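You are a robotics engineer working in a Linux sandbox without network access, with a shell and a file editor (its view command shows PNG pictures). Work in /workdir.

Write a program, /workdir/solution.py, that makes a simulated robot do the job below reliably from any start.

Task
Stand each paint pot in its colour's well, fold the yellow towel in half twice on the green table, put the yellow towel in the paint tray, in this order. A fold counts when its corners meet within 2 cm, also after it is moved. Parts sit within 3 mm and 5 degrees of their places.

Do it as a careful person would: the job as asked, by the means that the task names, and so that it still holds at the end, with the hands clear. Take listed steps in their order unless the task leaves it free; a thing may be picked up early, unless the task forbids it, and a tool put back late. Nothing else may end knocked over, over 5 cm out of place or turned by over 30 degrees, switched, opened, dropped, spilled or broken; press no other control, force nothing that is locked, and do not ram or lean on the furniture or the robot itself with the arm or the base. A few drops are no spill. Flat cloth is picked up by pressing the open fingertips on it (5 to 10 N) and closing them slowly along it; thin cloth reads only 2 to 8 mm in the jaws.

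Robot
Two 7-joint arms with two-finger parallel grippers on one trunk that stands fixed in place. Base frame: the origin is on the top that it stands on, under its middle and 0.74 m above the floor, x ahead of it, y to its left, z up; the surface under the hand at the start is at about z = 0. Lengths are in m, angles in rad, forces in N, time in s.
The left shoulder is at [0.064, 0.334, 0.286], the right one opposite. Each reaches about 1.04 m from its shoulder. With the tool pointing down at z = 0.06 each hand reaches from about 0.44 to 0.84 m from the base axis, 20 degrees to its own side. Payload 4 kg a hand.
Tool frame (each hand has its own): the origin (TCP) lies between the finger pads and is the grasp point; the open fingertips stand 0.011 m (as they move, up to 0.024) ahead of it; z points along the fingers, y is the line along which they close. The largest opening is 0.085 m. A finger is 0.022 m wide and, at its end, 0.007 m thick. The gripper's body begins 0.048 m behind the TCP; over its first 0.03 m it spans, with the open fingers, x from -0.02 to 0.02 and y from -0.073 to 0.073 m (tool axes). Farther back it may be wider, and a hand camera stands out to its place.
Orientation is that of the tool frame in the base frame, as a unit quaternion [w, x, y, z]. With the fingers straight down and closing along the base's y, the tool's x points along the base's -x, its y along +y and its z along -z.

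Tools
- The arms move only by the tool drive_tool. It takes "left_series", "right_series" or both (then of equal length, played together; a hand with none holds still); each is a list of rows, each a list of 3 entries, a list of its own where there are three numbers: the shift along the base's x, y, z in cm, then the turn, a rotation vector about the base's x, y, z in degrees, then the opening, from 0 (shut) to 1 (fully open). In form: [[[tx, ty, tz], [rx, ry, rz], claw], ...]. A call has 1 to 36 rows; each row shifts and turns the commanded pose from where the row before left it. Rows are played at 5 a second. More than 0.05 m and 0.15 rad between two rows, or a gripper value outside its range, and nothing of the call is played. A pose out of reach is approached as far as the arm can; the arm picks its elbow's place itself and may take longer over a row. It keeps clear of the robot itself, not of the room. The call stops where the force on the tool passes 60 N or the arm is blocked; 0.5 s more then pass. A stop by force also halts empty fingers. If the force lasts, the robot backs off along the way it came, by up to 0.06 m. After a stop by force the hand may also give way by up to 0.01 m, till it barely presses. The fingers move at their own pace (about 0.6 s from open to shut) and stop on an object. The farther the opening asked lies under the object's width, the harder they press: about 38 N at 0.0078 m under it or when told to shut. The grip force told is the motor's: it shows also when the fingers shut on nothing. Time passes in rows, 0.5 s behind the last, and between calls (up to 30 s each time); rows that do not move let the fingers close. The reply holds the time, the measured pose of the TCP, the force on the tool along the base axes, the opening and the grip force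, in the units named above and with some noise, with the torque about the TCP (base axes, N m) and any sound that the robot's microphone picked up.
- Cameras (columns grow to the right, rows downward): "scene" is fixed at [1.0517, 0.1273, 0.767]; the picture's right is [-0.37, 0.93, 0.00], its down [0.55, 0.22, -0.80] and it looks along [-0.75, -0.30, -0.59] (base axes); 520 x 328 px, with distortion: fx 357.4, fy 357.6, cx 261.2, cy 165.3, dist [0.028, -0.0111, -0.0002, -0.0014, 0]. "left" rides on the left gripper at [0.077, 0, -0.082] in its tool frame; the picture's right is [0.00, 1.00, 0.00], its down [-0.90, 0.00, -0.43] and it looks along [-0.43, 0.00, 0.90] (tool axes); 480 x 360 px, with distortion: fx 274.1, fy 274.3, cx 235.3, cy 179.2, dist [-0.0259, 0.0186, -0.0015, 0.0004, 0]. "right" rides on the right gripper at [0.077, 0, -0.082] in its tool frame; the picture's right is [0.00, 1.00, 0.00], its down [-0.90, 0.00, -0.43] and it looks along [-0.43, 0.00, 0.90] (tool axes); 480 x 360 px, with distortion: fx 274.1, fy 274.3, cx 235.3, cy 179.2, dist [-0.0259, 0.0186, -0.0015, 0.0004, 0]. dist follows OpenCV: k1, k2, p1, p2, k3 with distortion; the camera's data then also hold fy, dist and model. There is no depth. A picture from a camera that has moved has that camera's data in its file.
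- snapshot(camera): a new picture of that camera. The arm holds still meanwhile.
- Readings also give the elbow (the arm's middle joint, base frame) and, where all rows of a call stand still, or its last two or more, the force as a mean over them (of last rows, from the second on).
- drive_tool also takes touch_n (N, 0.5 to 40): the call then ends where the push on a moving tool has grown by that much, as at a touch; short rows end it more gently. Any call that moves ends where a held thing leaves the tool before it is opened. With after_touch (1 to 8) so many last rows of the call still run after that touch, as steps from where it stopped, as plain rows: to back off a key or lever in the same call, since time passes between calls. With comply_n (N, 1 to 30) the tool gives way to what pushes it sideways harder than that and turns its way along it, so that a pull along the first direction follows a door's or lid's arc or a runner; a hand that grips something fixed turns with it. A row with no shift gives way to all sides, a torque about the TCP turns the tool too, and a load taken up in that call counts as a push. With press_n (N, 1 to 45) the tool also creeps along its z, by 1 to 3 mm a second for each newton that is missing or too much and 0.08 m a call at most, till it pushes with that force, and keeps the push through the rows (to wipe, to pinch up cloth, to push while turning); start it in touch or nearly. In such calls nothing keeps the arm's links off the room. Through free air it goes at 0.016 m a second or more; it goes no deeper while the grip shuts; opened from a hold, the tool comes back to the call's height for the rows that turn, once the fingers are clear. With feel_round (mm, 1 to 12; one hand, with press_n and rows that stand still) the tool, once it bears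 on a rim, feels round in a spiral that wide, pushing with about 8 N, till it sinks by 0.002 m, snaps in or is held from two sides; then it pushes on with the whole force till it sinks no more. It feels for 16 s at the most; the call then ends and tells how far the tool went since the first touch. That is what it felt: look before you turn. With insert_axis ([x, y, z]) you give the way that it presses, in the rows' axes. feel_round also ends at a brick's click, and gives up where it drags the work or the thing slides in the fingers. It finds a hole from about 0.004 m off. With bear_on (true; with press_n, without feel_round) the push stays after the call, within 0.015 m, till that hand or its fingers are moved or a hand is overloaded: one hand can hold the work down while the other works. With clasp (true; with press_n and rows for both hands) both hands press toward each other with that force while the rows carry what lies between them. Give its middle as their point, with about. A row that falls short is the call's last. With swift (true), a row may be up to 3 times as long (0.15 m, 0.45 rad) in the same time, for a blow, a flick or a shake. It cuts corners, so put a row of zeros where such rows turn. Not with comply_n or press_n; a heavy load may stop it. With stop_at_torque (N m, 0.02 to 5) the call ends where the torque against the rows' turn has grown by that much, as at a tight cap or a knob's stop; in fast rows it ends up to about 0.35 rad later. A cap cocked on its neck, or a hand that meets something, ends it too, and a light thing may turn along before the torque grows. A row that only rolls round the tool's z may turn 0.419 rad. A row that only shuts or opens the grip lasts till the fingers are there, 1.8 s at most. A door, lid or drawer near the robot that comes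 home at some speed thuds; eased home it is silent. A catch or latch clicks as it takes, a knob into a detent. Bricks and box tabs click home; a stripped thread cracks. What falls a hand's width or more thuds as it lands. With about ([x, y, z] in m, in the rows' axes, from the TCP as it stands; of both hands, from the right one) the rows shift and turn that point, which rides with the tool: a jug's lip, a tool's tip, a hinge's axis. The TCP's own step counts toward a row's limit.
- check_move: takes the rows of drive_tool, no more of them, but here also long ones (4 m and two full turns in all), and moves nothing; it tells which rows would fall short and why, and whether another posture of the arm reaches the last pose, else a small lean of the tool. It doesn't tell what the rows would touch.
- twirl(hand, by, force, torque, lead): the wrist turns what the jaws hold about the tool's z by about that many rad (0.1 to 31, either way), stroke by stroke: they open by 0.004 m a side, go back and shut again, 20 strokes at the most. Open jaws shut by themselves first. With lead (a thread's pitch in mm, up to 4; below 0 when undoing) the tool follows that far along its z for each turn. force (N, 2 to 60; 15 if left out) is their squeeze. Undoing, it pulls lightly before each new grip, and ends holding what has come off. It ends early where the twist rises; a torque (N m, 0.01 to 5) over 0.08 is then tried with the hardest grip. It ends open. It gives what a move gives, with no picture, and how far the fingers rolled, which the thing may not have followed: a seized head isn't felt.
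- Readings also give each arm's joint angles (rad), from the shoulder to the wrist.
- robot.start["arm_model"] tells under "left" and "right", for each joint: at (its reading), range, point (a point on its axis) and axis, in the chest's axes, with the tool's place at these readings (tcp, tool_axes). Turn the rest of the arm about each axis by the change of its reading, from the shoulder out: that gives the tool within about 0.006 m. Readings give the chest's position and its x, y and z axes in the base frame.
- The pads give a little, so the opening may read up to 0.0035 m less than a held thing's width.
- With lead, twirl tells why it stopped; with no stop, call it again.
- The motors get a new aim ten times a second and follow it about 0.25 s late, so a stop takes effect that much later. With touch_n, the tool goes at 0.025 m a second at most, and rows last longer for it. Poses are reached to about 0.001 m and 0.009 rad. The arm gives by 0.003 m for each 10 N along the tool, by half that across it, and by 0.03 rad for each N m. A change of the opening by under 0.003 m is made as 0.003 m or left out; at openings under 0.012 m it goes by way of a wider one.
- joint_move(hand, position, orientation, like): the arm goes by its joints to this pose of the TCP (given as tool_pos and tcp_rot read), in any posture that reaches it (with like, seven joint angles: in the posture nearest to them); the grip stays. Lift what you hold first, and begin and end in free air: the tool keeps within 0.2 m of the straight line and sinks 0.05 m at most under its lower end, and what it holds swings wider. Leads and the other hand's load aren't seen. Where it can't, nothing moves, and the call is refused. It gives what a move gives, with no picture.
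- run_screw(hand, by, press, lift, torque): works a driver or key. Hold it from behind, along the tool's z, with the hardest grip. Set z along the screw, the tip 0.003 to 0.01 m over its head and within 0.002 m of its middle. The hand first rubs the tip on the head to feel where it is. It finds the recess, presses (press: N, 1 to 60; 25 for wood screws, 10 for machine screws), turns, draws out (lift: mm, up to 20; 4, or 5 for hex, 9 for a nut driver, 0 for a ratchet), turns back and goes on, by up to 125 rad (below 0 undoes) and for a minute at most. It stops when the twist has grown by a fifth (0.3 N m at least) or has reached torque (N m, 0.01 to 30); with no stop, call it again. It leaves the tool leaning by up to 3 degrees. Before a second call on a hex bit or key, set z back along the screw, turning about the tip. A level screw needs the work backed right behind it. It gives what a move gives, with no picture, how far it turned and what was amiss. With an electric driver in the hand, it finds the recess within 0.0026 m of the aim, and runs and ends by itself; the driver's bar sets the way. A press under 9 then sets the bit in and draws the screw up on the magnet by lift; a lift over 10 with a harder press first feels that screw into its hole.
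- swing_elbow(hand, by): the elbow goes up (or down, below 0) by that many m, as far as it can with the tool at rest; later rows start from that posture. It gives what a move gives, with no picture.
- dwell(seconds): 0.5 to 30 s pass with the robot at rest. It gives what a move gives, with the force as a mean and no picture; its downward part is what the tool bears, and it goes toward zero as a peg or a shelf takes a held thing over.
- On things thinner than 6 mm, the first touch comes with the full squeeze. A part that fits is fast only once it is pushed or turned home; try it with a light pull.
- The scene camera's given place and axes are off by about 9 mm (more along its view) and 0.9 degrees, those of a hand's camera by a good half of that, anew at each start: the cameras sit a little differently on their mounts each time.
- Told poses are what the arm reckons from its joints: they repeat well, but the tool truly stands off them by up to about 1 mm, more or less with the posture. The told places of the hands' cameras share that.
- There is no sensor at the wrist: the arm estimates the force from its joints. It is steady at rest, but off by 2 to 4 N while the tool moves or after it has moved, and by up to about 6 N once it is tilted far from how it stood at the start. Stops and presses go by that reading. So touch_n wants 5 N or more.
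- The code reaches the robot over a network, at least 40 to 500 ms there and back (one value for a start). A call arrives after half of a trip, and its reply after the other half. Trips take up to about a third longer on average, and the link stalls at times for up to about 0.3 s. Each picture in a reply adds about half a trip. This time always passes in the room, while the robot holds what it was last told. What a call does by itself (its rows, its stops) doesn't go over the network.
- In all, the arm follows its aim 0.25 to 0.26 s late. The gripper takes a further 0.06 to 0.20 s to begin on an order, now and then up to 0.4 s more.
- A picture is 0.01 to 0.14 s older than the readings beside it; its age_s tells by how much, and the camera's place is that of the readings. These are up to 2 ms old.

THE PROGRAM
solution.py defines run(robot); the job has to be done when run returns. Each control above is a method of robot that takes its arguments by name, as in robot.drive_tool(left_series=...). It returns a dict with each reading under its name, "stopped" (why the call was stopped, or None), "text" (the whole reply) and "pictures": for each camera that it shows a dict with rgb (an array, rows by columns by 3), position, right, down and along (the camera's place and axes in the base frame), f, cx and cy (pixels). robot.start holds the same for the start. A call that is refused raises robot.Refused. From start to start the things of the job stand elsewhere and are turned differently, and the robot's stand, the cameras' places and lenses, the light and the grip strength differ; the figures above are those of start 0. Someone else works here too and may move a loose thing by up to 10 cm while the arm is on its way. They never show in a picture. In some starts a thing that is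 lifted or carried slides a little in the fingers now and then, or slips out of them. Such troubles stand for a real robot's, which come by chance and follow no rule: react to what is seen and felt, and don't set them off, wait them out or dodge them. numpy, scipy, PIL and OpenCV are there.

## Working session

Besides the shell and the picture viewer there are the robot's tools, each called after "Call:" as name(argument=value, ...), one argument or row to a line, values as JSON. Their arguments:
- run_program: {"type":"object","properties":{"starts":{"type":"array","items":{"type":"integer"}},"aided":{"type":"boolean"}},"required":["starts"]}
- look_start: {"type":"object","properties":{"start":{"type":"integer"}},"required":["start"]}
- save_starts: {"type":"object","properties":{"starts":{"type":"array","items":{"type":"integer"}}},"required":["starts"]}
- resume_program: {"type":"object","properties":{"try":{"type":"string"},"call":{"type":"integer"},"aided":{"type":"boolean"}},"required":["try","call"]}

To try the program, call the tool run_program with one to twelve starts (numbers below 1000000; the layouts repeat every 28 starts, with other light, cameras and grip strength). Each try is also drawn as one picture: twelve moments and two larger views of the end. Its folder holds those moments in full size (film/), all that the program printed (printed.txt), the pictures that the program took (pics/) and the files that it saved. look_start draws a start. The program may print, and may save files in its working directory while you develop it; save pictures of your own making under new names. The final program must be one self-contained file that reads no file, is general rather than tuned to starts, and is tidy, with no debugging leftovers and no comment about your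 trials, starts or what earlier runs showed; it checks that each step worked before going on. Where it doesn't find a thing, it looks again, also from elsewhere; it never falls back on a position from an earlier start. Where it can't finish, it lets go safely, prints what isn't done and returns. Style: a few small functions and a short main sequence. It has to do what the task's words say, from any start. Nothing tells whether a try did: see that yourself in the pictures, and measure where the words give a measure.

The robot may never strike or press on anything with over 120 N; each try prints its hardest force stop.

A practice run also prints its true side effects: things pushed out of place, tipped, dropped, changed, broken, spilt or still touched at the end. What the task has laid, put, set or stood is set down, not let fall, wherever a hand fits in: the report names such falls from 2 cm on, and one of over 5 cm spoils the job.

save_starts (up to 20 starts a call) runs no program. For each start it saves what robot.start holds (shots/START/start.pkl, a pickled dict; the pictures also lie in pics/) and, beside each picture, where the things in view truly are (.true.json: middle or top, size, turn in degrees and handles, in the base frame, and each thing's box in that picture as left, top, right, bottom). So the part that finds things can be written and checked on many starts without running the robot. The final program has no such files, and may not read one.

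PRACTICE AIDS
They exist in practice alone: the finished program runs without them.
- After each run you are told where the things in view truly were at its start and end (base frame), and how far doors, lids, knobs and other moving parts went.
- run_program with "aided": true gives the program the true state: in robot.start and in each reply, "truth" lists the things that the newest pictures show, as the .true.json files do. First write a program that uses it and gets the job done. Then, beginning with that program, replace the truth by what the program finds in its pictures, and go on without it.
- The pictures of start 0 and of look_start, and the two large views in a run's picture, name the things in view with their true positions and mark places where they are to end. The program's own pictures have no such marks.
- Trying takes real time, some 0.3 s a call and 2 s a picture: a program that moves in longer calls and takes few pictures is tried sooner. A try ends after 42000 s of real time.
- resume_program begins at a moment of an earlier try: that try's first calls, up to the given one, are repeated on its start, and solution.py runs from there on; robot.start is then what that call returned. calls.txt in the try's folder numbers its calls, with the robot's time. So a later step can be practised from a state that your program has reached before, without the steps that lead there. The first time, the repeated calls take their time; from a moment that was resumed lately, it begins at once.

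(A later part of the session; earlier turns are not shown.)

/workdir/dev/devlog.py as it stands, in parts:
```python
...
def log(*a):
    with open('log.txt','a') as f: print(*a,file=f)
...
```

```bash
cd /workdir; for s in 65 31; do echo "=== $s"; grep -E "^(T |OUTLINE|SLIDE|SCOOPED|AHEAD|RELEASE|PUT DOWN|>>|BENCH|TIMEUP)" runs/017_start$s/log.txt | cut -c1-250; done
```

```text
=== 65
BENCH [ 0.5015 -0.2141  0.1829] towel_v 0.021219042411941058
T survey  t=381 [[-308, -121, 1], [-249, 17, 1], [-345, 120, 1], [-375, -26, 1]] 01 32: 150 149 03 12: 116 141 diag 244 132 top 0.081
OUTLINE share 0.21 box [ -0.308   0.004 -10.46 ] [0.152 0.247] folded False False hems 0 over [-0.223, -0.247] clean 
>> first_fold [] 
>> pull_apart [1] 
SLIDE True [[[-0.331, 0.109, 0.0], [-0.29, 0.113, 0.0]], [[-0.285, -0.085, 0.0], [-0.04, -0.243, 0.0]]]
T survey pull_apart t=394 [[-34, -263, 1], [-166, -11, 1], [-299, 122, 1], [-303, -159, 1]] 01 32: 284 281 03 12: 288 189 diag 467 202 top 0.032
OUTLINE share 0.44 box [-0.218 -0.098 31.777] [0.21  0.474] folded False False hems 0 over [-0.235, -0.027] clean 
>> draw_over_edge [] 
SLIDE True [[[-0.279, 0.108, 0.0], [-0.29, 0.071, 0.0]], [[-0.277, -0.149, 0.0], [-0.29, -0.201, 0.0]]]
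T survey draw_over_edge t=408 [[15, -199, -53], [-138, -3, 1], [-309, 76, 1], [-235, -233, 1]] 01 32: 254 318 03 12: 258 189 diag 429 250 top 0.029
OUTLINE share 0.57 box [-0.139 -0.058  6.71 ] [0.312 0.337] folded False False hems 0 over [0.015, 0.007] clean 
>> pull_apart [-1] 
SLIDE True [[[-0.007, -0.064, 0.0], [-0.04, 0.113, 0.0]], [[-0.217, -0.212, 0.0], [-0.29, -0.243, 0.0]]]
T survey pull_apart t=423 [[29, 105, -61], [-178, 96, 1], [-350, 62, 1], [-59, -19, 2]] 01 32: 216 303 03 12: 164 175 diag 387 166 top 0.044
OUTLINE share 0.35 box [-0.158  0.071 -7.125] [0.396 0.157] folded False False hems 0 over [0.045, -0.051] clean 
>> draw_over_edge [] 
SLIDE False [[[-0.26, 0.069, 0.0], [-0.29, 0.015, 0.0]], [[-0.259, 0.067, 0.0], [-0.29, -0.145, 0.0]]]
SLIDE False [[[-0.26, 0.069, 0.0], [-0.29, 0.015, 0.0]], [[-0.259, 0.067, 0.0], [-0.29, -0.145, 0.0]]]
SLIDE False [[[-0.26, 0.069, 0.0], [-0.29, 0.015, 0.0]], [[-0.259, 0.067, 0.0], [-0.29, -0.145, 0.0]]]
SLIDE False [[[-0.248, 0.07, 0.0], [-0.29, 0.015, 0.0]], [[-0.259, 0.067, 0.0], [-0.29, -0.145, 0.0]]]
SLIDE False [[[-0.26, 0.069, 0.0], [-0.29, 0.015, 0.0]], [[-0.259, 0.067, 0.0], [-0.29, -0.145, 0.0]]]
SLIDE True [[[-0.26, 0.069, 0.0], [-0.29, 0.015, 0.0]], [[-0.216, 0.055, 0.0], [-0.29, -0.145, 0.0]]]
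T survey draw_over_edge t=448 [[-63, -189, 1], [-260, 24, 1], [-141, 194, 53], [-155, -18, 39]] 01 32: 290 213 03 12: 197 214 diag 394 120 top 0.065
OUTLINE share 0.40 box [-0.182 -0.012 10.574] [0.194 0.394] folded False False hems 0 over [-0.115, -0.059] clean 
>> pull_apart [1] 
SLIDE True [[[-0.171, 0.161, 0.0], [-0.29, 0.113, 0.0]], [[-0.081, -0.168, 0.0], [-0.04, -0.243, 0.0]]]
T survey pull_apart t=459 [[-22, -252, 1], [-262, -21, 1], [-260, 169, 12], [-186, -102, 22]] 01 32: 332 281 03 12: 223 190 diag 483 113 top 0.028
OUTLINE share 0.46 box [-0.192 -0.069 30.426] [0.168 0.486] folded False False hems 0 over [-0.219, -0.023] clean 
>> draw_over_edge [] 
SLIDE True [[[-0.255, 0.142, 0.0], [-0.29, 0.105, 0.0]], [[-0.173, -0.172, 0.0], [-0.29, -0.235, 0.0]]]
T survey draw_over_edge t=474 [[-125, -321, 1], [-280, -61, 2], [-294, 131, 9], [-261, -184, 6]] 01 32: 303 317 03 12: 194 193 diag 483 125 top 0.031
OUTLINE share 0.53 box [-0.216 -0.096  1.469] [0.227 0.456] folded False False hems 0 over [-0.261, -0.113] clean 
>> pull_apart [-1] 
SLIDE True [[[-0.287, 0.098, 0.0], [-0.04, 0.113, 0.0]], [[-0.292, -0.233, 0.0], [-0.29, -0.243, 0.0]]]
T survey pull_apart t=489 [[-154, -371, 1], [-218, -61, 2], [-84, 63, 19], [-246, -194, 7]] 01 32: 317 304 03 12: 200 183 diag 441 136 top 0.03
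OUTLINE share 0.49 box [-0.203 -0.146 -6.219] [0.213 0.439] folded False False hems 0 over [-0.083, -0.133] clean 
>> draw_over_edge [] 
SLIDE True [[[-0.202, -0.041, 0.0], [-0.29, 0.054, 0.0]], [[-0.282, -0.249, 0.0], [-0.29, -0.184, 0.0]]]
T survey draw_over_edge t=504 [[-108, -235, 1], [-303, 30, 1], [-191, 181, 12], [-267, -103, 14]] 01 32: 329 294 03 12: 206 188 diag 424 139 top 0.038
OUTLINE share 0.49 box [-0.239 -0.047 13.392] [0.214 0.425] folded False False hems 0 over [-0.183, -0.103] clean 
>> pull_apart [1] 
SLIDE True [[[-0.2, 0.155, 0.0], [-0.29, 0.113, 0.0]], [[-0.125, -0.212, 0.0], [-0.04, -0.243, 0.0]]]
T survey pull_apart t=514 [[-25, -255, 1], [-283, -37, 1], [-278, 139, 9], [-210, -151, 8]] 01 32: 337 298 03 12: 212 176 diag 468 136 top 0.022
OUTLINE share 0.48 box [-0.211 -0.101 37.72 ] [0.192 0.469] folded False False hems 0 over [-0.273, -0.025] clean 
>> draw_over_edge [] 
SLIDE True [[[-0.29, 0.097, 0.0], [-0.29, 0.1, 0.0]], [[-0.215, -0.208, 0.0], [-0.29, -0.23, 0.0]]]
T survey draw_over_edge t=528 [[-105, -296, 1], [-248, -40, 2], [-285, 145, 15], [-275, -176, 5]] 01 32: 292 321 03 12: 208 189 diag 476 139 top 0.026
OUTLINE share 0.60 box [ -0.205  -0.076 -11.915] [0.291 0.394] folded False False hems 0 over [-0.079, -0.097] clean 
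>> pull_apart [-1] 
SLIDE True [[[-0.292, 0.116, 0.0], [-0.04, 0.113, 0.0]], [[-0.292, -0.227, 0.0], [-0.29, -0.243, 0.0]]]
T survey pull_apart t=543 [[-166, -390, 1], [-190, -98, 1], [-147, 77, 4], [-256, -206, 6]] 01 32: 293 303 03 12: 205 180 diag 467 127 top 0.034
OUTLINE share 0.59 box [ -0.157  -0.158 -37.666] [0.279 0.382] folded False False hems 0 over [-0.075, -0.137] clean 
>> draw_over_edge [] 
SLIDE True [[[-0.15, 0.042, 0.0], [-0.29, 0.108, 0.0]], [[-0.298, -0.252, 0.0], [-0.29, -0.238, 0.0]]]
T survey draw_over_edge t=561 [[-102, -303, 1], [-194, -44, 1], [-303, 142, 4], [-274, -179, 5]] 01 32: 274 322 03 12: 211 216 diag 488 157 top 0.021
OUTLINE share 0.70 box [ -0.207  -0.08  -10.521] [0.294 0.403] folded False False hems 0 over [-0.069, -0.095] clean [(-100, False), (79, False)]
>> pull_apart [1] 
SLIDE True [[[-0.295, 0.116, 0.0], [-0.29, 0.113, 0.0]], [[-0.118, -0.28, 0.0], [-0.04, -0.243, 0.0]]]
T survey pull_apart t=571 [[-22, -264, 1], [-178, -36, 1], [-311, 135, 2], [-214, -173, 5]] 01 32: 275 323 03 12: 212 217 diag 492 142 top 0.021
OUTLINE share 0.67 box [-0.172 -0.064  2.337] [0.291 0.411] folded False False hems 0 over [-0.029, -0.019] clean 
>> draw_over_edge [] 
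SLIDE True [[[-0.297, 0.111, 0.0], [-0.29, 0.114, 0.0]], [[-0.22, -0.223, 0.0], [-0.29, -0.244, 0.0]]]
T survey draw_over_edge t=586 [[-96, -314, 1], [-140, -39, 1], [-303, 135, 2], [-267, -193, 6]] 01 32: 278 330 03 12: 210 239 diag 494 200 top 0.016
OUTLINE share 0.77 box [ -0.2    -0.089 -10.397] [0.293 0.408] folded False False hems 0 over [-0.053, -0.087] clean [(-100, False), (79, False)]
PUT DOWN Traceback (most recent call last):
RELEASE 0 [([-0.11, 0.091, 0.281], 0.0851), ([-0.109, -0.22, 0.28], 0.0851)]
T release t=586 [[-96, -314, 1], [-140, -39, 1], [-303, 135, 2], [-267, -193, 6]] 01 32: 278 330 03 12: 210 239 diag 494 200 top 0.016
T survey draw_over_edge t=592 [[-96, -314, 1], [-140, -39, 1], [-303, 135, 2], [-267, -193, 6]] 01 32: 278 330 03 12: 210 239 diag 494 200 top 0.016
OUTLINE share 0.78 box [ -0.2    -0.089 -10.353] [0.293 0.408] folded False False hems 0 over [-0.051, -0.089] clean [(-100, False), (79, False)]
>> first_fold [] 
>> pull_apart [1] 
SLIDE True [[[-0.288, 0.112, 0.0], [-0.29, 0.113, 0.0]], [[-0.111, -0.291, 0.0], [-0.04, -0.243, 0.0]]]
T survey pull_apart t=604 [[-22, -264, 1], [-136, -32, 1], [-307, 133, 3], [-215, -179, 6]] 01 32: 258 326 03 12: 211 238 diag 488 167 top 0.021
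OUTLINE share 0.70 box [-0.171 -0.065  1.193] [0.296 0.404] folded False False hems 0 over [-0.039, -0.019] clean 
>> draw_over_edge [] 
SLIDE True [[[-0.291, 0.11, 0.0], [-0.29, 0.117, 0.0]], [[-0.216, -0.236, 0.0], [-0.29, -0.247, 0.0]]]
T survey draw_over_edge t=620 [[-109, -316, 1], [-19, 65, 10], [-305, 137, 2], [-277, -190, 5]] 01 32: 391 328 03 12: 210 295 diag 493 363 top 0.014
OUTLINE share 0.95 box [ -0.205  -0.089 -13.069] [0.302 0.403] folded False False hems 0 over [-0.021, -0.099] clean [(76, True), (-103, False)]
>> bring_to_edge [76.93067932128906] {'beyond': 0.07}
SLIDE True [[[-0.264, 0.005, 0.0], [-0.096, 0.078, -76.931]], [[-0.147, -0.182, 0.0], [-0.252, -0.078, -76.931]]]
T survey bring_to_edge t=639 [[-356, -154, 1], [23, -139, -25], [19, 147, -24], [-250, 31, 6]] 01 32: 380 295 03 12: 213 286 diag 481 323 top 0.02
OUTLINE share 0.79 box [-0.172 -0.004  2.459] [0.383 0.298] folded False False hems -77 over [0.009, 0.009] clean [(-177, False), (2, False)]
SLIDE True [[[-0.056, 0.125, 0.0], [-0.038, 0.129, 0.0]], [[-0.056, -0.133, 0.0], [-0.038, -0.129, 0.0]]]
T survey bring_to_edge t=649 [[-342, -153, 1], [23, -135, -44], [16, 148, -45], [-247, 35, 6]] 01 32: 368 291 03 12: 210 283 diag 470 323 top 0.018
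OUTLINE share 0.78 box [-0.167 -0.003  2.261] [0.359 0.297] folded False False hems -77 over [0.007, 0.003] clean [(2, True), (-177, False)]
SLIDE True [[[-0.06, 0.124, 0.0], [-0.04, 0.129, 0.939]], [[-0.064, -0.133, 0.0], [-0.04, -0.129, 0.939]]]
T survey bring_to_edge t=660 [[-320, -152, 1], [25, -128, -67], [14, 154, -63], [-229, 41, 6]] 01 32: 353 277 03 12: 213 282 diag 457 314 top 0.013
OUTLINE share 0.75 box [-0.157 -0.     2.981] [0.343 0.297] folded False False hems -76 over [0.005, 0.007] clean [(-177, False), (2, False)]
SLIDE True [[[-0.061, 0.129, 0.0], [-0.039, 0.129, -0.474]], [[-0.059, -0.128, 0.0], [-0.039, -0.129, -0.474]]]
T survey bring_to_edge t=670 [[-301, -150, 1], [25, -128, -87], [17, 152, -84], [-210, 43, 6]] 01 32: 338 268 03 12: 213 280 diag 447 305 top 0.013
OUTLINE share 0.70 box [-0.146 -0.     0.   ] [0.31  0.306] folded False False hems -76 over [0.009, 0.005] clean 
SLIDE True [[[-0.064, 0.132, 0.0], [-0.046, 0.133, 0.947]], [[-0.068, -0.134, 0.0], [-0.046, -0.133, 0.947]]]
T survey bring_to_edge t=681 [[-277, -150, 1], [20, -131, -113], [8, 153, -113], [-189, 44, 6]] 01 32: 319 255 03 12: 213 284 diag 431 298 top 0.013
OUTLINE share 0.63 box [-0.137 -0.002  0.   ] [0.28  0.302] folded False False hems -76 over [0.003, 0.001] clean 
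SLIDE True [[[-0.071, 0.128, 0.0], [-0.047, 0.131, 0.481]], [[-0.073, -0.134, 0.0], [-0.047, -0.131, 0.481]]]
T survey bring_to_edge t=691 [[-253, -149, 1], [21, -126, -135], [9, 158, -130], [-165, 46, 6]] 01 32: 307 248 03 12: 214 284 diag 424 290 top 0.013
OUTLINE share 0.59 box [-0.123 -0.003  0.   ] [0.26 0.3 ] folded False False hems -75 over [0.007, 0.005] clean 
PUT DOWN ):
RELEASE 0 [([-0.11, 0.154, 0.278], 0.0851), ([-0.11, -0.155, 0.28], 0.0851)]
T release t=691 [[-253, -149, 1], [21, -126, -135], [9, 158, -130], [-165, 46, 6]] 01 32: 307 248 03 12: 214 284 diag 424 290 top 0.013
T survey bring_to_edge t=698 [[-253, -149, 1], [21, -126, -135], [9, 158, -130], [-165, 46, 6]] 01 32: 307 248 03 12: 214 284 diag 424 290 top 0.013
OUTLINE share 0.59 box [-0.123 -0.003  0.   ] [0.26  0.298] folded False False hems -75 over [0.007, 0.005] clean 
>> first_fold [] 
>> pull_apart [1] 
SLIDE True [[[-0.132, 0.112, 0.0], [-0.29, 0.113, 0.0]], [[-0.016, -0.121, 0.0], [-0.04, -0.243, 0.0]]]
T survey pull_apart t=709 [[-258, -246, 1], [18, -249, -129], [13, 32, -132], [-163, -41, 4]] 01 32: 305 234 03 12: 226 281 diag 410 305 top 0.02
OUTLINE share 0.60 box [-0.125 -0.111 -1.397] [0.259 0.294] folded False False hems -75 over [0.007, 0.001] clean 
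>> draw_over_edge [] 
SLIDE True [[[-0.224, -0.058, 0.0], [-0.29, 0.028, 0.0]], [[-0.235, -0.228, 0.0], [-0.29, -0.158, 0.0]]]
T survey draw_over_edge t=723 [[-313, -173, 5], [22, -168, -78], [16, 117, -81], [-226, 39, 5]] 01 32: 345 269 03 12: 229 285 diag 447 334 top 0.015
OUTLINE share 0.77 box [-0.155 -0.03  -0.785] [0.321 0.3  ] folded False False hems -75 over [0.007, 0.003] clean [(179, False), (0, False)]
>> pull_apart [-1] 
SLIDE True [[[-0.013, 0.098, 0.0], [-0.04, 0.113, 0.0]], [[-0.294, -0.155, 0.0], [-0.29, -0.243, 0.0]]]
T survey pull_apart t=733 [[-314, -281, 1], [26, -191, -57], [17, 86, -8], [-251, -64, 5]] 01 32: 357 307 03 12: 226 281 diag 494 311 top 0.016
OUTLINE share 0.81 box [-0.15  -0.098 13.459] [0.408 0.291] folded False False hems -75 over [0.013, 0.003] clean [(-166, False), (13, False)]
>> draw_over_edge [] 
SLIDE True [[[-0.232, -0.025, 0.0], [-0.29, 0.056, 0.0]], [[-0.285, -0.244, 0.0], [-0.29, -0.186, 0.0]]]
T survey draw_over_edge t=748 [[-313, -214, 1], [31, -94, -47], [-28, 185, 4], [-291, 18, 5]] 01 32: 368 312 03 12: 233 290 diag 491 345 top 0.017
OUTLINE share 0.93 box [-0.17  -0.015 17.207] [0.399 0.305] folded False False hems -75 over [-0.015, 0.009] clean [(-162, False), (17, False)]
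>> pull_apart [1] 
SLIDE True [[[-0.303, 0.073, 0.0], [-0.29, 0.113, 0.0]], [[-0.009, -0.103, 0.0], [-0.04, -0.243, 0.0]]]
T survey pull_apart t=760 [[-351, -210, 1], [23, -259, -10], [23, 26, -39], [-327, 77, 1]] 01 32: 377 356 03 12: 288 286 diag 444 485 top 0.011
OUTLINE share 0.85 box [-0.155 -0.092 -7.447] [0.389 0.296] folded False False hems -75 over [0.011, 0.019] clean [(172, True), (-7, True)]
>> draw_over_edge [] 
SLIDE True [[[-0.282, 0.027, 0.0], [-0.29, 0.044, 0.0]], [[-0.297, -0.174, 0.0], [-0.29, -0.174, 0.0]]]
T survey draw_over_edge t=774 [[-311, -208, 1], [24, -167, -77], [20, 117, -46], [-338, 84, 1]] 01 32: 347 363 03 12: 293 286 diag 466 448 top 0.006
OUTLINE share 0.84 box [-0.153 -0.048  5.123] [0.352 0.299] folded False False hems -75 over [0.009, 0.005] clean [(-174, True), (5, False)]
>> pull_apart [-1] 
SLIDE True [[[-0.01, 0.095, 0.0], [-0.04, 0.113, 0.0]], [[-0.291, -0.188, 0.0], [-0.29, -0.243, 0.0]]]
T survey pull_apart t=785 [[-307, -256, 1], [26, -153, -58], [7, 128, 0], [-349, 29, 1]] 01 32: 354 370 03 12: 288 288 diag 496 421 top 0.012
OUTLINE share 0.84 box [-0.149 -0.064 15.843] [0.409 0.297] folded False False hems -75 over [0.011, 0.005] clean [(-164, True), (15, False)]
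>> draw_over_edge [] 
SLIDE True [[[-0.298, -0.001, 0.0], [-0.29, 0.048, 0.0]], [[-0.271, -0.21, 0.0], [-0.29, -0.178, 0.0]]]
T survey draw_over_edge t=800 [[-286, -213, 1], [24, -135, -95], [20, 146, -40], [-341, 75, 1]] 01 32: 334 370 03 12: 293 286 diag 474 432 top 0.006
OUTLINE share 0.83 box [-0.14  -0.036 10.804] [0.36  0.303] folded False False hems -75 over [0.009, 0.005] clean [(-169, True), (10, False)]
>> pull_apart [1] 
SLIDE True [[[-0.316, 0.06, 0.0], [-0.29, 0.113, 0.0]], [[-0.016, -0.143, 0.0], [-0.04, -0.243, 0.0]]]
T survey pull_apart t=810 [[-318, -174, 1], [21, -236, -48], [22, 49, -74], [-298, 111, 1]] 01 32: 348 334 03 12: 286 286 diag 413 474 top 0.007
OUTLINE share 0.76 box [-0.147 -0.063 -9.593] [0.357 0.296] folded False False hems -75 over [0.011, 0.005] clean [(170, True), (-9, False)]
>> draw_over_edge [] 
SLIDE True [[[-0.28, 0.088, 0.0], [-0.29, 0.066, 0.0]], [[-0.296, -0.157, 0.0], [-0.29, -0.196, 0.0]]]
T survey draw_over_edge t=825 [[-289, -208, 1], [22, -176, -101], [11, 113, -79], [-309, 83, 1]] 01 32: 329 331 03 12: 292 290 diag 447 433 top 0.007
OUTLINE share 0.77 box [-0.141 -0.053  4.175] [0.318 0.301] folded False False hems -75 over [0.007, 0.005] clean [(-175, True), (4, True)]
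>> pull_apart [-1] 
SLIDE True [[[-0.013, 0.086, 0.0], [-0.04, 0.113, 0.0]], [[-0.269, -0.19, 0.0], [-0.29, -0.243, 0.0]]]
T survey pull_apart t=835 [[-297, -255, 1], [26, -158, -74], [19, 121, -22], [-332, 32, 1]] 01 32: 346 363 03 12: 289 284 diag 492 413 top 0.011
OUTLINE share 0.79 box [-0.142 -0.068 14.421] [0.395 0.295] folded False False hems -75 over [0.011, 0.005] clean [(-165, True), (14, False)]
>> draw_over_edge [] 
SLIDE True [[[-0.298, 0.009, 0.0], [-0.29, 0.06, 0.0]], [[-0.273, -0.223, 0.0], [-0.29, -0.19, 0.0]]]
T survey draw_over_edge t=849 [[-290, -210, 1], [20, -167, -98], [12, 121, -70], [-318, 83, 1]] 01 32: 328 340 03 12: 294 289 diag 454 432 top 0.006
OUTLINE share 0.79 box [-0.143 -0.049  5.625] [0.329 0.301] folded False False hems -75 over [0.007, 0.003] clean [(-174, True), (5, True)]
>> pull_apart [1] 
SLIDE True [[[-0.295, 0.064, 0.0], [-0.29, 0.113, 0.0]], [[-0.018, -0.165, 0.0], [-0.04, -0.243, 0.0]]]
T survey pull_apart t=860 [[-265, -259, 1], [18, -268, -129], [13, 14, -129], [-256, 28, 1]] 01 32: 312 299 03 12: 287 282 diag 411 424 top 0.006
OUTLINE share 0.64 box [-0.128 -0.125 -1.672] [0.267 0.3  ] folded False False hems -75 over [0.001, 0.001] clean 
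>> draw_over_edge [] 
SLIDE True [[[-0.237, 0.006, 0.0], [-0.29, 0.067, 0.0]], [[-0.243, -0.242, 0.0], [-0.29, -0.197, 0.0]]]
T survey draw_over_edge t=874 [[-296, -208, 1], [17, -193, -96], [12, 96, -84], [-306, 82, 1]] 01 32: 328 330 03 12: 290 289 diag 441 435 top 0.007
OUTLINE share 0.77 box [-0.145 -0.061  1.749] [0.313 0.299] folded False False hems -75 over [0.007, 0.001] clean [(-178, True), (1, True)]
PUT DOWN Traceback (most recent call last):
RELEASE 0 [([-0.11, 0.089, 0.28], 0.0851), ([-0.11, -0.22, 0.28], 0.0851)]
T release t=874 [[-296, -208, 1], [17, -193, -96], [12, 96, -84], [-306, 82, 1]] 01 32: 328 330 03 12: 290 289 diag 441 435 top 0.007
T survey draw_over_edge t=879 [[-296, -208, 1], [17, -193, -96], [12, 96, -84], [-306, 82, 1]] 01 32: 328 330 03 12: 290 289 diag 441 435 top 0.007
OUTLINE share 0.77 box [-0.145 -0.061  1.804] [0.313 0.299] folded False False hems -75 over [0.007, 0.001] clean [(-178, True), (1, True)]
>> first_fold [] 
>> pull_apart [1] 
SLIDE True [[[-0.283, 0.062, 0.0], [-0.29, 0.113, 0.0]], [[-0.019, -0.184, 0.0], [-0.04, -0.243, 0.0]]]
T survey pull_apart t=891 [[-261, -263, 1], [18, -273, -128], [10, 9, -129], [-258, 16, 1]] 01 32: 308 299 03 12: 279 282 diag 406 420 top 0.009
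OUTLINE share 0.63 box [-0.128 -0.134 -0.895] [0.263 0.296] folded False False hems -75 over [0.003, 0.001] clean 
>> draw_over_edge [] 
SLIDE True [[[-0.237, -0.004, 0.0], [-0.29, 0.064, 0.0]], [[-0.238, -0.247, 0.0], [-0.29, -0.194, 0.0]]]
TIMEUP
=== 31
BENCH [ 0.5007 -0.2195 -0.0526] towel_v 0.04711232653647614
T survey  t=723 [[-266, -78, 1], [-225, 56, 1], [-313, 162, 1], [-358, -34, 1]] 01 32: 140 201 03 12: 102 138 diag 245 161 top 0.079
OUTLINE share 0.23 box [ -0.273   0.043 -20.186] [0.184 0.226] folded False False hems 0 over [-0.205, -0.207] clean 
>> first_fold [] 
>> pull_apart [1] 
SLIDE True [[[-0.301, 0.145, 0.0], [-0.29, 0.113, 0.0]], [[-0.243, -0.04, 0.0], [-0.04, -0.243, 0.0]]]
T survey pull_apart t=737 [[-48, -244, 1], [-168, -6, 1], [-300, 140, 1], [-264, -183, 1]] 01 32: 266 325 03 12: 223 197 diag 459 201 top 0.029
OUTLINE share 0.45 box [-0.225 -0.08  32.651] [0.206 0.464] folded False False hems 0 over [-0.249, -0.037] clean 
>> draw_over_edge [] 
SLIDE True [[[-0.286, 0.123, 0.0], [-0.29, 0.089, 0.0]], [[-0.258, -0.168, 0.0], [-0.29, -0.219, 0.0]]]
T survey draw_over_edge t=754 [[-4, -241, 4], [-130, 2, 1], [-303, 105, 1], [-284, -231, 1]] 01 32: 274 337 03 12: 280 201 diag 457 279 top 0.025
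OUTLINE share 0.67 box [-0.157 -0.062  2.42 ] [0.302 0.376] folded False False hems 0 over [-0.005, -0.001] clean 
>> pull_apart [-1] 
SLIDE True [[[-0.171, 0.016, 0.0], [-0.04, 0.113, 0.0]], [[-0.268, -0.224, 0.0], [-0.29, -0.243, 0.0]]]
T survey pull_apart t=768 [[-27, -260, 4], [25, 79, -11], [-188, 184, 1], [-287, -167, 1]] 01 32: 342 365 03 12: 275 238 diag 472 397 top 0.023
OUTLINE share 0.84 box [ -0.107  -0.042 -18.012] [0.297 0.388] folded False False hems 0 over [0.023, -0.013] clean [(-108, False), (71, False)]
>> draw_over_edge [] 
SLIDE True [[[-0.174, 0.16, 0.0], [-0.29, 0.112, 0.0]], [[-0.269, -0.166, 0.0], [-0.29, -0.242, 0.0]]]
T survey draw_over_edge t=785 [[-31, -280, 5], [-9, 110, 1], [-302, 134, 1], [-307, -242, 1]] 01 32: 391 376 03 12: 279 294 diag 494 462 top 0.006
OUTLINE share 0.99 box [-0.165 -0.074 -3.27 ] [0.303 0.401] folded False False hems 0 over [-0.007, -0.027] clean [(86, True), (-93, False)]
>> bring_to_edge [86.72950744628906] {'beyond': 0.07}
SLIDE True [[[-0.238, 0.008, 0.0], [-0.1, 0.078, -86.73]], [[-0.091, -0.156, 0.0], [-0.256, -0.078, -86.73]]]
T survey bring_to_edge t=804 [[-353, -161, 1], [17, -139, -27], [13, 153, -17], [-314, 116, 1]] 01 32: 372 329 03 12: 280 292 diag 482 419 top 0.022
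OUTLINE share 0.87 box [-0.172 -0.007  3.141] [0.379 0.3  ] folded False False hems -87 over [0.009, 0.007] clean [(-176, False), (3, False)]
SLIDE True [[[-0.057, 0.122, 0.0], [-0.043, 0.13, 0.462]], [[-0.059, -0.138, 0.0], [-0.043, -0.13, 0.462]]]
T survey bring_to_edge t=815 [[-340, -160, 2], [11, -132, -46], [7, 160, -30], [-321, 118, 1]] 01 32: 355 332 03 12: 279 292 diag 472 419 top 0.017
OUTLINE share 0.87 box [-0.166 -0.002  3.884] [0.37  0.301] folded False False hems -86 over [0.009, 0.005] clean [(3, True), (-176, False)]
SLIDE True [[[-0.054, 0.127, 0.0], [-0.041, 0.131, 0.917]], [[-0.058, -0.134, 0.0], [-0.041, -0.131, 0.917]]]
T survey bring_to_edge t=828 [[-327, -161, 4], [8, -125, -62], [2, 162, -44], [-324, 119, 1]] 01 32: 343 332 03 12: 280 288 diag 463 417 top 0.007
OUTLINE share 0.86 box [-0.162 -0.002  4.194] [0.356 0.3  ] folded False False hems -85 over [0.007, 0.007] clean [(-175, False), (4, False)]
SLIDE True [[[-0.059, 0.128, 0.0], [-0.044, 0.13, 0.0]], [[-0.059, -0.132, 0.0], [-0.044, -0.13, 0.0]]]
T survey bring_to_edge t=839 [[-313, -160, 4], [11, -125, -74], [3, 164, -54], [-312, 120, 1]] 01 32: 335 323 03 12: 280 290 diag 456 413 top 0.006
OUTLINE share 0.83 box [-0.154 -0.001  4.591] [0.346 0.301] folded False False hems -85 over [0.007, 0.009] clean [(-175, False), (4, False)]
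SLIDE True [[[-0.057, 0.131, 0.0], [-0.042, 0.131, -0.466]], [[-0.055, -0.13, 0.0], [-0.042, -0.131, -0.466]]]
T survey bring_to_edge t=850 [[-302, -159, 4], [9, -129, -86], [1, 163, -66], [-300, 121, 1]] 01 32: 325 311 03 12: 280 293 diag 447 407 top 0.006
OUTLINE share 0.80 box [-0.147 -0.001  4.222] [0.335 0.301] folded False False hems -86 over [0.007, 0.007] clean [(-175, False), (4, False)]
SLIDE True [[[-0.055, 0.13, 0.0], [-0.04, 0.131, 0.0]], [[-0.055, -0.132, 0.0], [-0.04, -0.131, 0.0]]]
T survey bring_to_edge t=861 [[-287, -160, 4], [4, -130, -101], [0, 163, -81], [-285, 120, 1]] 01 32: 311 300 03 12: 280 294 diag 440 396 top 0.006
OUTLINE share 0.76 box [-0.14  -0.003  3.545] [0.316 0.302] folded False False hems -86 over [0.007, 0.007] clean [(3, True), (-176, False)]
PUT DOWN ):
RELEASE 0 [([-0.11, 0.155, 0.279], 0.0848), ([-0.11, -0.155, 0.281], 0.0852)]
T release t=861 [[-287, -160, 4], [4, -130, -101], [0, 163, -81], [-285, 120, 1]] 01 32: 311 300 03 12: 280 294 diag 440 396 top 0.006
T survey bring_to_edge t=868 [[-287, -160, 4], [4, -130, -101], [0, 163, -81], [-285, 120, 1]] 01 32: 311 300 03 12: 280 294 diag 440 396 top 0.006
OUTLINE share 0.76 box [-0.141 -0.003  3.621] [0.315 0.302] folded False False hems -86 over [0.007, 0.007] clean [(3, True), (-176, False)]
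>> first_fold [] 
>> pull_apart [1] 
SLIDE True [[[-0.27, 0.113, 0.0], [-0.29, 0.113, 0.0]], [[-0.014, -0.122, 0.0], [-0.04, -0.243, 0.0]]]
T survey pull_apart t=882 [[-347, -136, 2], [8, -187, 1], [7, 96, -55], [-302, 135, 1]] 01 32: 359 317 03 12: 275 288 diag 427 448 top 0.021
OUTLINE share 0.85 box [-0.153 -0.015 -8.514] [0.379 0.301] folded False False hems -86 over [0.009, 0.017] clean [(171, False), (-8, False)]
>> draw_over_edge [] 
SLIDE True [[[-0.273, 0.094, 0.0], [-0.29, 0.04, 0.0]], [[-0.296, -0.098, 0.0], [-0.29, -0.17, 0.0]]]
T survey draw_over_edge t=898 [[-303, -207, 4], [12, -155, -82], [8, 135, -41], [-323, 72, 1]] 01 32: 330 339 03 12: 280 293 diag 464 414 top 0.005
OUTLINE share 0.85 box [-0.15  -0.041  6.814] [0.356 0.302] folded False False hems -86 over [0.009, 0.009] clean [(-173, False), (6, False)]
>> pull_apart [-1] 
SLIDE True [[[-0.01, 0.109, 0.0], [-0.04, 0.113, 0.0]], [[-0.285, -0.186, 0.0], [-0.29, -0.243, 0.0]]]
TIMEUP
```

```bash
cd /workdir; cat > dev/tl.py <<'E'
import sys,re
def show(d,frm=0,to=1e9):
    t=0
    for l in open(d+'/log.txt'):
        l=l.rstrip()
        m=re.match(r'T (.*?) t=(\d+) (\[\[.*\]\]) 01 32: (\d+) (\d+) 03 12: (\d+) (\d+) diag (\d+) (\d+) top (\S+)',l)
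        if m:
            t=int(m.group(2))
            if frm<=t<=to: print(m.group(1).replace('survey ','')[:10],t,m.group(3).replace(' ','').replace('],[',' ')[2:-2],'|',*m.groups()[3:7],end=' ' if 'survey' in l else '\n')
            continue
        if not frm<=t<=to: continue
        m=re.match(r'OUTLINE share (\S+) box \[(.*?)\] \[(.*?)\] folded (\S+) (\S+) hems (\S+) over (\[.*?\]) clean ?(.*)',l)
        if m: print('| sh',m.group(1),'sz',*[int(1000*float(x)) for x in m.group(3).split()],'ov',*[int(1000*x) for x in eval(m.group(7))],m.group(8).replace('False','F').replace('True','T').replace(' ',''))
        elif re.match('SCOOPED|AHEAD|RELEASE|PUT DOWN|TIMEUP|IN TRAY|>> (first|second|into|bring)|\w*Mishap',l): print('  ',l.replace(', ',',')[:150])
if __name__=='__main__':
    for a in sys.argv[2:]:
        s,*r=a.split(':'); print('==',s); show('runs/%s_start%s'%(sys.argv[1],s),*map(int,r))
E
python3 dev/tl.py 017 99 98 92 90
```

```text
== 99
 559 -289,-107,1 -189,-1,1 -245,151,1 -372,-31,1 | 146 222 112 162 | sh 0.26 sz 184 233 ov -161 -223 
   >> first_fold []
pull_apart 573 -28,-287,1 -120,-12,1 -281,108,1 -300,-199,1 | 290 309 287 201 | sh 0.53 sz 289 389 ov -121 -17 
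draw_over_ 588 -28,-277,1 -14,81,1 -309,91,1 -318,-232,1 | 358 323 293 295 | sh 0.88 sz 311 373 ov -11 -21 [(-92,T),(87,F)]
pull_apart 599 -21,-238,1 -23,120,1 -317,99,1 -309,-253,1 | 358 352 288 295 | sh 0.91 sz 299 385 ov -23 -21 [(-88,T),(91,F)]
draw_over_ 615 -17,-258,1 -9,96,1 -306,112,1 -310,-248,1 | 354 360 293 297 | sh 0.95 sz 304 380 ov -7 -15 [(-91,T),(88,F)]
   >> bring_to_edge [-91.24536895751953] {'beyond': 0.07}
bring_to_e 635 26,139,-4 -292,142,9 -321,-151,1 10,-154,-1 | 318 331 293 295 | sh 0.91 sz 366 304 ov 23 13 [(-1,T),(178,T)]
bring_to_e 645 19,151,-2 -292,142,9 -321,-151,1 15,-144,-6 | 311 336 295 295 | sh 0.90 sz 368 302 ov 17 15 [(0,T),(-180,T)]
   SCOOPED {'left': -1,'right': -1} [([0.004,0.119,0.009],0.002),([0.006,-0.114,0.008],0.002)]
scooped 659 13,146,27 -299,136,1 -319,-159,1 16,-139,26 | 313 337 285 296
hang 666 35,143,333 27,137,-59 38,-156,-54 36,-142,336 | 392 390 285 293
   AHEAD [[-0.05,0.148],[-0.05,-0.148]] True tips [[-0.125,0.116,0.085],[-0.125,-0.116,0.085]]
ahead 673 -122,142,103 -54,142,13 -57,-153,17 -121,-142,105 | 113 109 284 295
ahead 673 -122,142,103 -54,142,13 -57,-153,17 -121,-142,105 | 113 109 284 295
   RELEASE 1 [([-0.07,0.116,0.012],0.002),([-0.07,-0.117,0.011],0.002)]
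release 676 -61,143,28 -48,141,13 -52,-154,14 -60,-142,29 | 20 21 285 295
ahead 687 -46,145,6 -44,142,5 -45,-154,5 -45,-145,6 | 4 9 290 296 | sh 0.51 sz 200 300 ov -45 -45 
   >> second_fold []
   >> bring_to_edge [-90]
bring_to_e 710 -282,99,5 -279,101,5 18,89,-2 10,89,1 | 4 9 292 297 | sh 0.51 sz 306 200 ov 17 11 
bring_to_e 720 -283,97,5 -280,99,5 18,99,-3 9,99,1 | 4 10 292 298 | sh 0.51 sz 304 200 ov 15 17 
   SCOOPED {'left': -1,'right': -1} [([0.004,0.085,0.007],0.0024),([0.005,-0.083,0.008],0.0024)]
scooped 733 -276,100,5 -273,103,5 11,96,22 10,95,21 | 4 2 286 285
   AHEAD [[-0.192,0.108],[-0.206,-0.08]] True tips [[-0.095,0.083,0.08],[-0.095,-0.085,0.08]]
ahead 738 -190,106,5 -186,109,5 -95,94,98 -96,92,94 | 5 5 130 131
ahead 738 -190,106,5 -186,109,5 -95,94,98 -96,92,94 | 5 5 130 131
   RELEASE -1 [([-0.173,0.096,0.012],0.0024),([-0.185,-0.071,0.011],0.0024)]
release 742 -201,106,4 -197,110,2 -174,106,29 -175,105,26 | 6 3 34 36
ahead 752 -200,107,4 -197,110,1 -193,109,7 -193,108,5 | 5 2 7 7 | sh 0.26 sz 157 201 ov -49 -59 
   >> into_tray []
   >> bring_to_edge [np.float64(92.32153058983272),0.022]
bring_to_e 768 15,73,2 18,69,0 17,65,4 16,65,3 | 5 1 8 6 | sh 0.25 sz 204 154 ov 19 21 
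   SCOOPED {'left': 1,'right': 1} [([0.005,0.056,0.015],0.004),([0.006,-0.065,0.012],0.0052)]
scooped 782 13,67,29 12,63,26 16,55,39 14,57,34 | 5 6 11 16
   RELEASE 1 [([-0.136,0.41,0.02],0.004),([-0.135,0.288,0.02],0.0048)]
release 796 -127,419,35 -128,415,32 -125,406,44 -127,409,38 | 5 7 10 15
   IN TRAY (np.float64(0.22),array([0.012,0.024,0.   ]),array([0.19 ,0.152]))
tray 812 -110,421,9 -108,416,6 -108,414,10 -109,414,9 | 6 1 7 4
== 98
 336 -222,-214,1 -155,-90,1 -225,28,1 -288,-133,1 | 141 173 104 137 | sh 0.19 sz 165 228 ov -121 -155 
   >> first_fold []
pull_apart 350 -49,-250,1 -108,-68,1 -302,136,1 -266,-201,1 | 191 339 222 282 | sh 0.48 sz 207 466 ov -247 -41 
draw_over_ 366 -12,-259,5 -15,91,1 -308,99,1 -299,-249,1 | 350 348 287 293 | sh 0.91 sz 308 378 ov -13 -5 [(-90,T),(90,F)]
pull_apart 378 -17,-237,5 -23,121,1 -317,98,1 -308,-254,1 | 358 352 292 295 | sh 0.93 sz 301 386 ov -21 -15 [(-88,T),(91,F)]
draw_over_ 395 -23,-260,6 -11,93,1 -307,109,1 -315,-248,1 | 353 357 292 296 | sh 0.96 sz 303 385 ov -9 -17 [(-90,T),(89,F)]
   >> bring_to_edge [-90.80693054199219] {'beyond': 0.07}
bring_to_e 415 23,134,0 -294,142,8 -318,-151,3 4,-158,1 | 317 322 293 294 | sh 0.91 sz 366 305 ov 21 13 [(-1,T),(178,T)]
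   SCOOPED {'left': -1,'right': -1} [([0.004,0.104,0.009],0.0019),([0.005,-0.128,0.007],0.0019)]
scooped 431 15,130,30 -292,142,2 -320,-150,1 10,-155,16 | 309 330 285 293
hang 439 35,143,337 30,156,-54 29,-135,-65 35,-143,325 | 391 390 286 291
   AHEAD [[-0.052,0.168],[-0.036,-0.128]] True tips [[-0.126,0.117,0.085],[-0.125,-0.116,0.085]]
ahead 446 -122,143,107 -57,161,13 -42,-131,16 -124,-142,95 | 116 114 285 292
ahead 446 -122,143,107 -57,161,13 -42,-131,16 -124,-142,95 | 116 114 285 292
   RELEASE 1 [([-0.07,0.135,0.011],0.0019),([-0.058,-0.098,0.009],0.0019)]
release 450 -59,162,31 -49,164,13 -40,-131,13 -53,-125,19 | 21 16 287 295
ahead 462 -41,163,7 -40,164,6 -34,-131,7 -45,-127,5 | 2 12 290 295 | sh 0.51 sz 205 303 ov -37 -31 
   >> second_fold []
   >> bring_to_edge [-90]
bring_to_e 484 -279,97,7 -278,100,5 17,78,5 12,69,4 | 4 10 292 296 | sh 0.51 sz 307 203 ov 17 5 
bring_to_e 496 -280,94,7 -280,97,5 16,98,-2 12,88,0 | 4 11 292 296 | sh 0.51 sz 308 204 ov 15 19 
   SCOOPED {'left': -1,'right': -1} [([0.005,0.086,0.007],0.0027),([0.005,-0.086,0.008],0.0027)]
scooped 510 -274,92,8 -274,96,5 12,94,22 12,82,23 | 5 12 287 287
   AHEAD [[-0.2,0.098],[-0.204,-0.094]] True tips [[-0.094,0.085,0.081],[-0.095,-0.085,0.08]]
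ahead 515 -195,95,7 -195,98,5 -94,94,96 -95,82,96 | 4 12 134 136
ahead 515 -195,95,7 -195,98,5 -94,94,96 -95,82,96 | 4 12 134 136
   RELEASE -1 [([-0.179,0.086,0.012],0.0032),([-0.183,-0.084,0.012],0.0035)]
release 520 -200,98,6 -200,100,3 -181,95,26 -181,83,28 | 4 12 33 30
ahead 530 -200,98,4 -200,101,3 -196,98,5 -201,91,7 | 3 9 8 5 | sh 0.26 sz 156 204 ov -51 -65 
   >> into_tray []
   >> bring_to_edge [np.float64(93.9788154716443),0.022]
bring_to_e 547 13,70,3 16,70,2 14,66,4 7,71,5 | 3 9 6 5 | sh 0.26 sz 206 152 ov 17 21 
   SCOOPED {'left': 1,'right': 1} [([0.005,0.055,0.012],0.0051),([0.005,-0.062,0.013],0.0073)]
scooped 562 11,67,20 11,66,19 14,61,29 9,68,19 | 1 13 2 12
   RELEASE 1 [([-0.134,0.406,0.019],0.0049),([-0.135,0.289,0.021],0.0057)]
release 575 -129,417,29 -129,416,27 -127,411,36 -130,418,27 | 2 12 2 10
   IN TRAY (np.float64(0.22),array([0.011,0.021,0.   ]),array([0.188,0.154]))
tray 588 -117,420,9 -116,419,7 -110,413,8 -120,420,10 | 2 12 3 9
== 92
 501 -209,23,1 -130,124,1 -191,260,1 -301,67,1 | 128 222 103 149 | sh 0.24 sz 180 244 ov -89 -145 
   >> first_fold []
pull_apart 515 -60,-192,3 -143,64,1 -311,197,1 -242,-139,1 | 268 343 189 214 | sh 0.40 sz 179 459 ov -239 -45 
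draw_over_ 531 -19,-198,1 -71,31,1 -311,170,1 -310,-176,1 | 235 346 292 278 | sh 0.69 sz 304 377 ov -69 -17 
pull_apart 545 -14,-185,1 13,111,-62 -175,260,1 -294,-104,1 | 304 383 291 247 | sh 0.81 sz 296 387 ov 13 -1 [(-107,T),(72,F)]
draw_over_ 563 -9,-202,1 -8,187,1 -302,196,1 -303,-194,1 | 389 390 294 294 | sh 1.00 sz 305 399 ov -5 -7 [(-90,T),(89,T)]
   >> bring_to_edge [-90.32553100585938] {'beyond': 0.07}
bring_to_e 584 22,144,-5 -368,141,1 -373,-153,1 11,-149,-7 | 390 384 293 294 | sh 0.98 sz 396 304 ov 19 13 [(0,T),(-180,T)]
   SCOOPED {'left': -1,'right': -1} [([0.005,0.117,0.01],0.0021),([0.005,-0.12,0.007],0.0018)]
scooped 600 15,138,31 -364,142,1 -371,-149,1 11,-145,19 | 380 382 283 291
hang 607 35,141,337 28,147,-60 15,-144,-69 35,-144,327 | 397 397 285 291
   AHEAD [[-0.054,0.16],[-0.034,-0.138]] True tips [[-0.125,0.12,0.086],[-0.124,-0.119,0.084]]
ahead 614 -122,142,108 -55,157,1 -36,-135,4 -122,-143,96 | 127 126 285 293
ahead 614 -122,142,108 -55,157,1 -36,-135,4 -122,-143,96 | 127 126 285 293
   RELEASE 1 [([-0.072,0.128,0.011],0.0021),([-0.057,-0.109,0.01],0.0018)]
release 618 -62,149,32 -50,157,1 -35,-135,4 -51,-135,22 | 34 24 284 292
ahead 629 -46,153,4 -50,157,1 -33,-135,2 -44,-137,3 | 6 11 290 293 | sh 0.51 sz 204 305 ov -43 -31 
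   >> second_fold []
   >> bring_to_edge [-90]
bring_to_e 649 -280,98,4 -284,94,1 10,96,2 11,87,2 | 6 9 291 294 | sh 0.52 sz 310 202 ov 17 15 
   SCOOPED {'left': -1,'right': -1} [([0.005,0.083,0.008],0.0024),([0.005,-0.085,0.008],0.0028)]
scooped 663 -272,93,4 -276,90,1 11,93,19 12,81,24 | 6 13 285 288
   AHEAD [[-0.198,0.098],[-0.208,-0.09]] True tips [[-0.095,0.084,0.081],[-0.095,-0.084,0.08]]
ahead 668 -192,102,4 -196,98,1 -95,94,93 -95,82,98 | 6 13 136 137
ahead 668 -192,102,4 -196,98,1 -95,94,93 -96,82,98 | 6 13 136 137
   RELEASE -1 [([-0.178,0.085,0.013],0.0024),([-0.186,-0.08,0.014],0.0035)]
release 672 -210,107,6 -214,103,1 -178,96,25 -178,83,30 | 8 14 47 44
ahead 685 -212,108,3 -215,105,1 -199,101,7 -215,97,7 | 5 16 12 18 | sh 0.26 sz 154 202 ov -63 -65 
   >> into_tray []
   >> bring_to_edge [np.float64(87.545969247818),0.022]
bring_to_e 705 18,69,-1 15,72,-4 13,56,5 8,72,5 | 5 17 12 18 | sh 0.26 sz 204 155 ov 19 23 
   SCOOPED {'left': 1,'right': 1} [([0.005,0.06,0.012],0.0046),([0.004,-0.054,0.014],0.0049)]
scooped 719 14,65,28 9,67,18 13,51,31 11,67,25 | 11 17 5 21
   RELEASE 1 [([-0.136,0.589,0.019],0.0046),([-0.137,0.476,0.022],0.0046)]
release 734 -126,594,35 -131,596,25 -127,581,38 -130,597,32 | 11 17 6 20
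   IN TRAY (np.float64(0.22),array([0.015,0.015,2.161]),array([0.191,0.153]))
tray 748 -111,598,8 -115,597,6 -110,584,10 -117,600,10 | 5 17 7 14
== 90
 568 -249,-106,1 -140,-22,1 -172,129,1 -287,-28,1 | 138 194 87 154 | sh 0.23 sz 221 178 ov -135 -103 
   >> first_fold []
pull_apart 580 -32,-216,1 -96,-54,2 -298,139,1 -247,-171,1 | 175 314 220 280 | sh 0.48 sz 214 447 ov -231 -23 
draw_over_ 595 -19,-271,1 -15,86,1 -309,93,1 -295,-230,1 | 357 323 279 295 | sh 0.91 sz 312 372 ov -11 -13 [(-91,F),(88,F)]
pull_apart 606 -19,-237,2 -23,119,1 -317,98,1 -297,-238,1 | 356 336 277 295 | sh 0.91 sz 299 384 ov -21 -19 [(-88,F),(91,F)]
draw_over_ 621 -6,-255,1 -12,99,1 -310,105,1 -285,-240,1 | 354 345 280 298 | sh 0.95 sz 305 381 ov -7 -3 [(-89,F),(90,F)]
pull_apart 631 -24,-258,1 -15,98,1 -311,115,1 -301,-230,1 | 356 345 279 297 | sh 0.95 sz 303 386 ov -11 -21 [(-91,F),(88,F)]
draw_over_ 645 -12,-262,1 -9,92,1 -306,105,1 -292,-239,1 | 354 344 280 297 | sh 0.95 sz 303 383 ov -5 -9 [(-90,F),(89,F)]
   >> bring_to_edge [-90.33118438720703] {'beyond': 0.07}
bring_to_e 662 18,145,-4 -298,139,10 -324,-155,1 9,-148,-3 | 317 333 294 296 | sh 0.91 sz 366 302 ov 19 17 [(-180,T),(0,T)]
   SCOOPED {'left': 1,'right': 1} [([0.004,0.113,0.01],0.002),([0.005,-0.12,0.007],0.002)]
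scooped 675 11,142,32 -296,144,1 -331,-149,1 8,-143,14 | 308 340 286 295
hang 681 33,144,337 55,154,-54 27,-141,-67 35,-139,323 | 392 390 283 296
   AHEAD [[-0.052,0.16],[-0.036,-0.14]] True tips [[-0.125,0.117,0.086],[-0.125,-0.115,0.085]]
ahead 687 -122,144,107 -59,162,13 -40,-133,13 -124,-139,93 | 115 116 283 296
ahead 687 -122,144,107 -59,162,13 -40,-133,13 -124,-139,93 | 115 116 283 296
   RELEASE 1 [([-0.07,0.124,0.01],0.002),([-0.057,-0.107,0.01],0.002)]
release 691 -61,152,30 -54,163,12 -38,-133,11 -54,-131,18 | 22 18 283 297
ahead 710 -23,151,6 -26,160,5 -36,-137,5 -48,-137,4 | 9 11 290 298 | sh 0.52 sz 207 304 ov -21 -31 
   >> second_fold []
   >> bring_to_edge [-90]
bring_to_e 726 -279,99,6 -288,96,5 10,100,5 12,89,3 | 9 12 291 298 | sh 0.51 sz 312 198 ov 17 15 
   SCOOPED {'left': 1,'right': 1} [([0.005,0.082,0.008],0.0036),([0.005,-0.081,0.007],0.0028)]
scooped 738 -266,101,7 -275,99,5 10,97,20 10,84,26 | 9 14 278 285
   AHEAD [[-0.198,0.104],[-0.218,-0.092]] True tips [[-0.095,0.081,0.08],[-0.094,-0.081,0.081]]
ahead 744 -187,107,7 -195,105,5 -95,97,92 -96,85,98 | 8 13 131 133
ahead 744 -187,107,7 -195,105,5 -95,97,92 -96,85,98 | 8 13 131 133
   RELEASE -1 [([-0.178,0.085,0.014],0.0032),([-0.196,-0.075,0.014],0.0036)]
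release 747 -197,108,4 -205,107,3 -179,100,26 -181,89,32 | 8 13 38 35
ahead 757 -198,107,3 -206,107,2 -195,102,5 -210,92,10 | 8 19 21 12 | sh 0.26 sz 159 203 ov -57 -71 
   >> into_tray []
   >> bring_to_edge [np.float64(92.29061126708984),0.022]
bring_to_e 777 20,63,2 19,70,2 15,60,4 5,73,9 | 7 18 20 11 | sh 0.26 sz 206 150 ov 21 23 
   SCOOPED {'left': 1,'right': 1} [([0.004,0.052,0.015],0.0048),([0.004,-0.062,0.013],0.006)]
scooped 790 11,60,30 10,66,27 10,56,35 6,72,24 | 7 20 14 13
   RELEASE 1 [([-0.136,0.405,0.022],0.0044),([-0.136,0.29,0.02],0.0048)]
release 802 -130,412,38 -130,417,36 -131,407,43 -133,423,33 | 6 19 13 13
   IN TRAY (np.float64(0.22),array([ 0.014, 0.025,-1.169]),array([0.189,0.152]))
tray 839 -107,415,8 -107,421,6 -108,411,10 -119,425,16 | 6 19 18 11/workdir/dev/tl.py:14: SyntaxWarning: invalid escape sequence '\w'
  elif re.match('SCOOPED|AHEAD|RELEASE|PUT DOWN|TIMEUP|IN TRAY|>> (first|second|into|bring)|\w*Mishap',l): print('  ',l.replace(', ',',')[:150])
```

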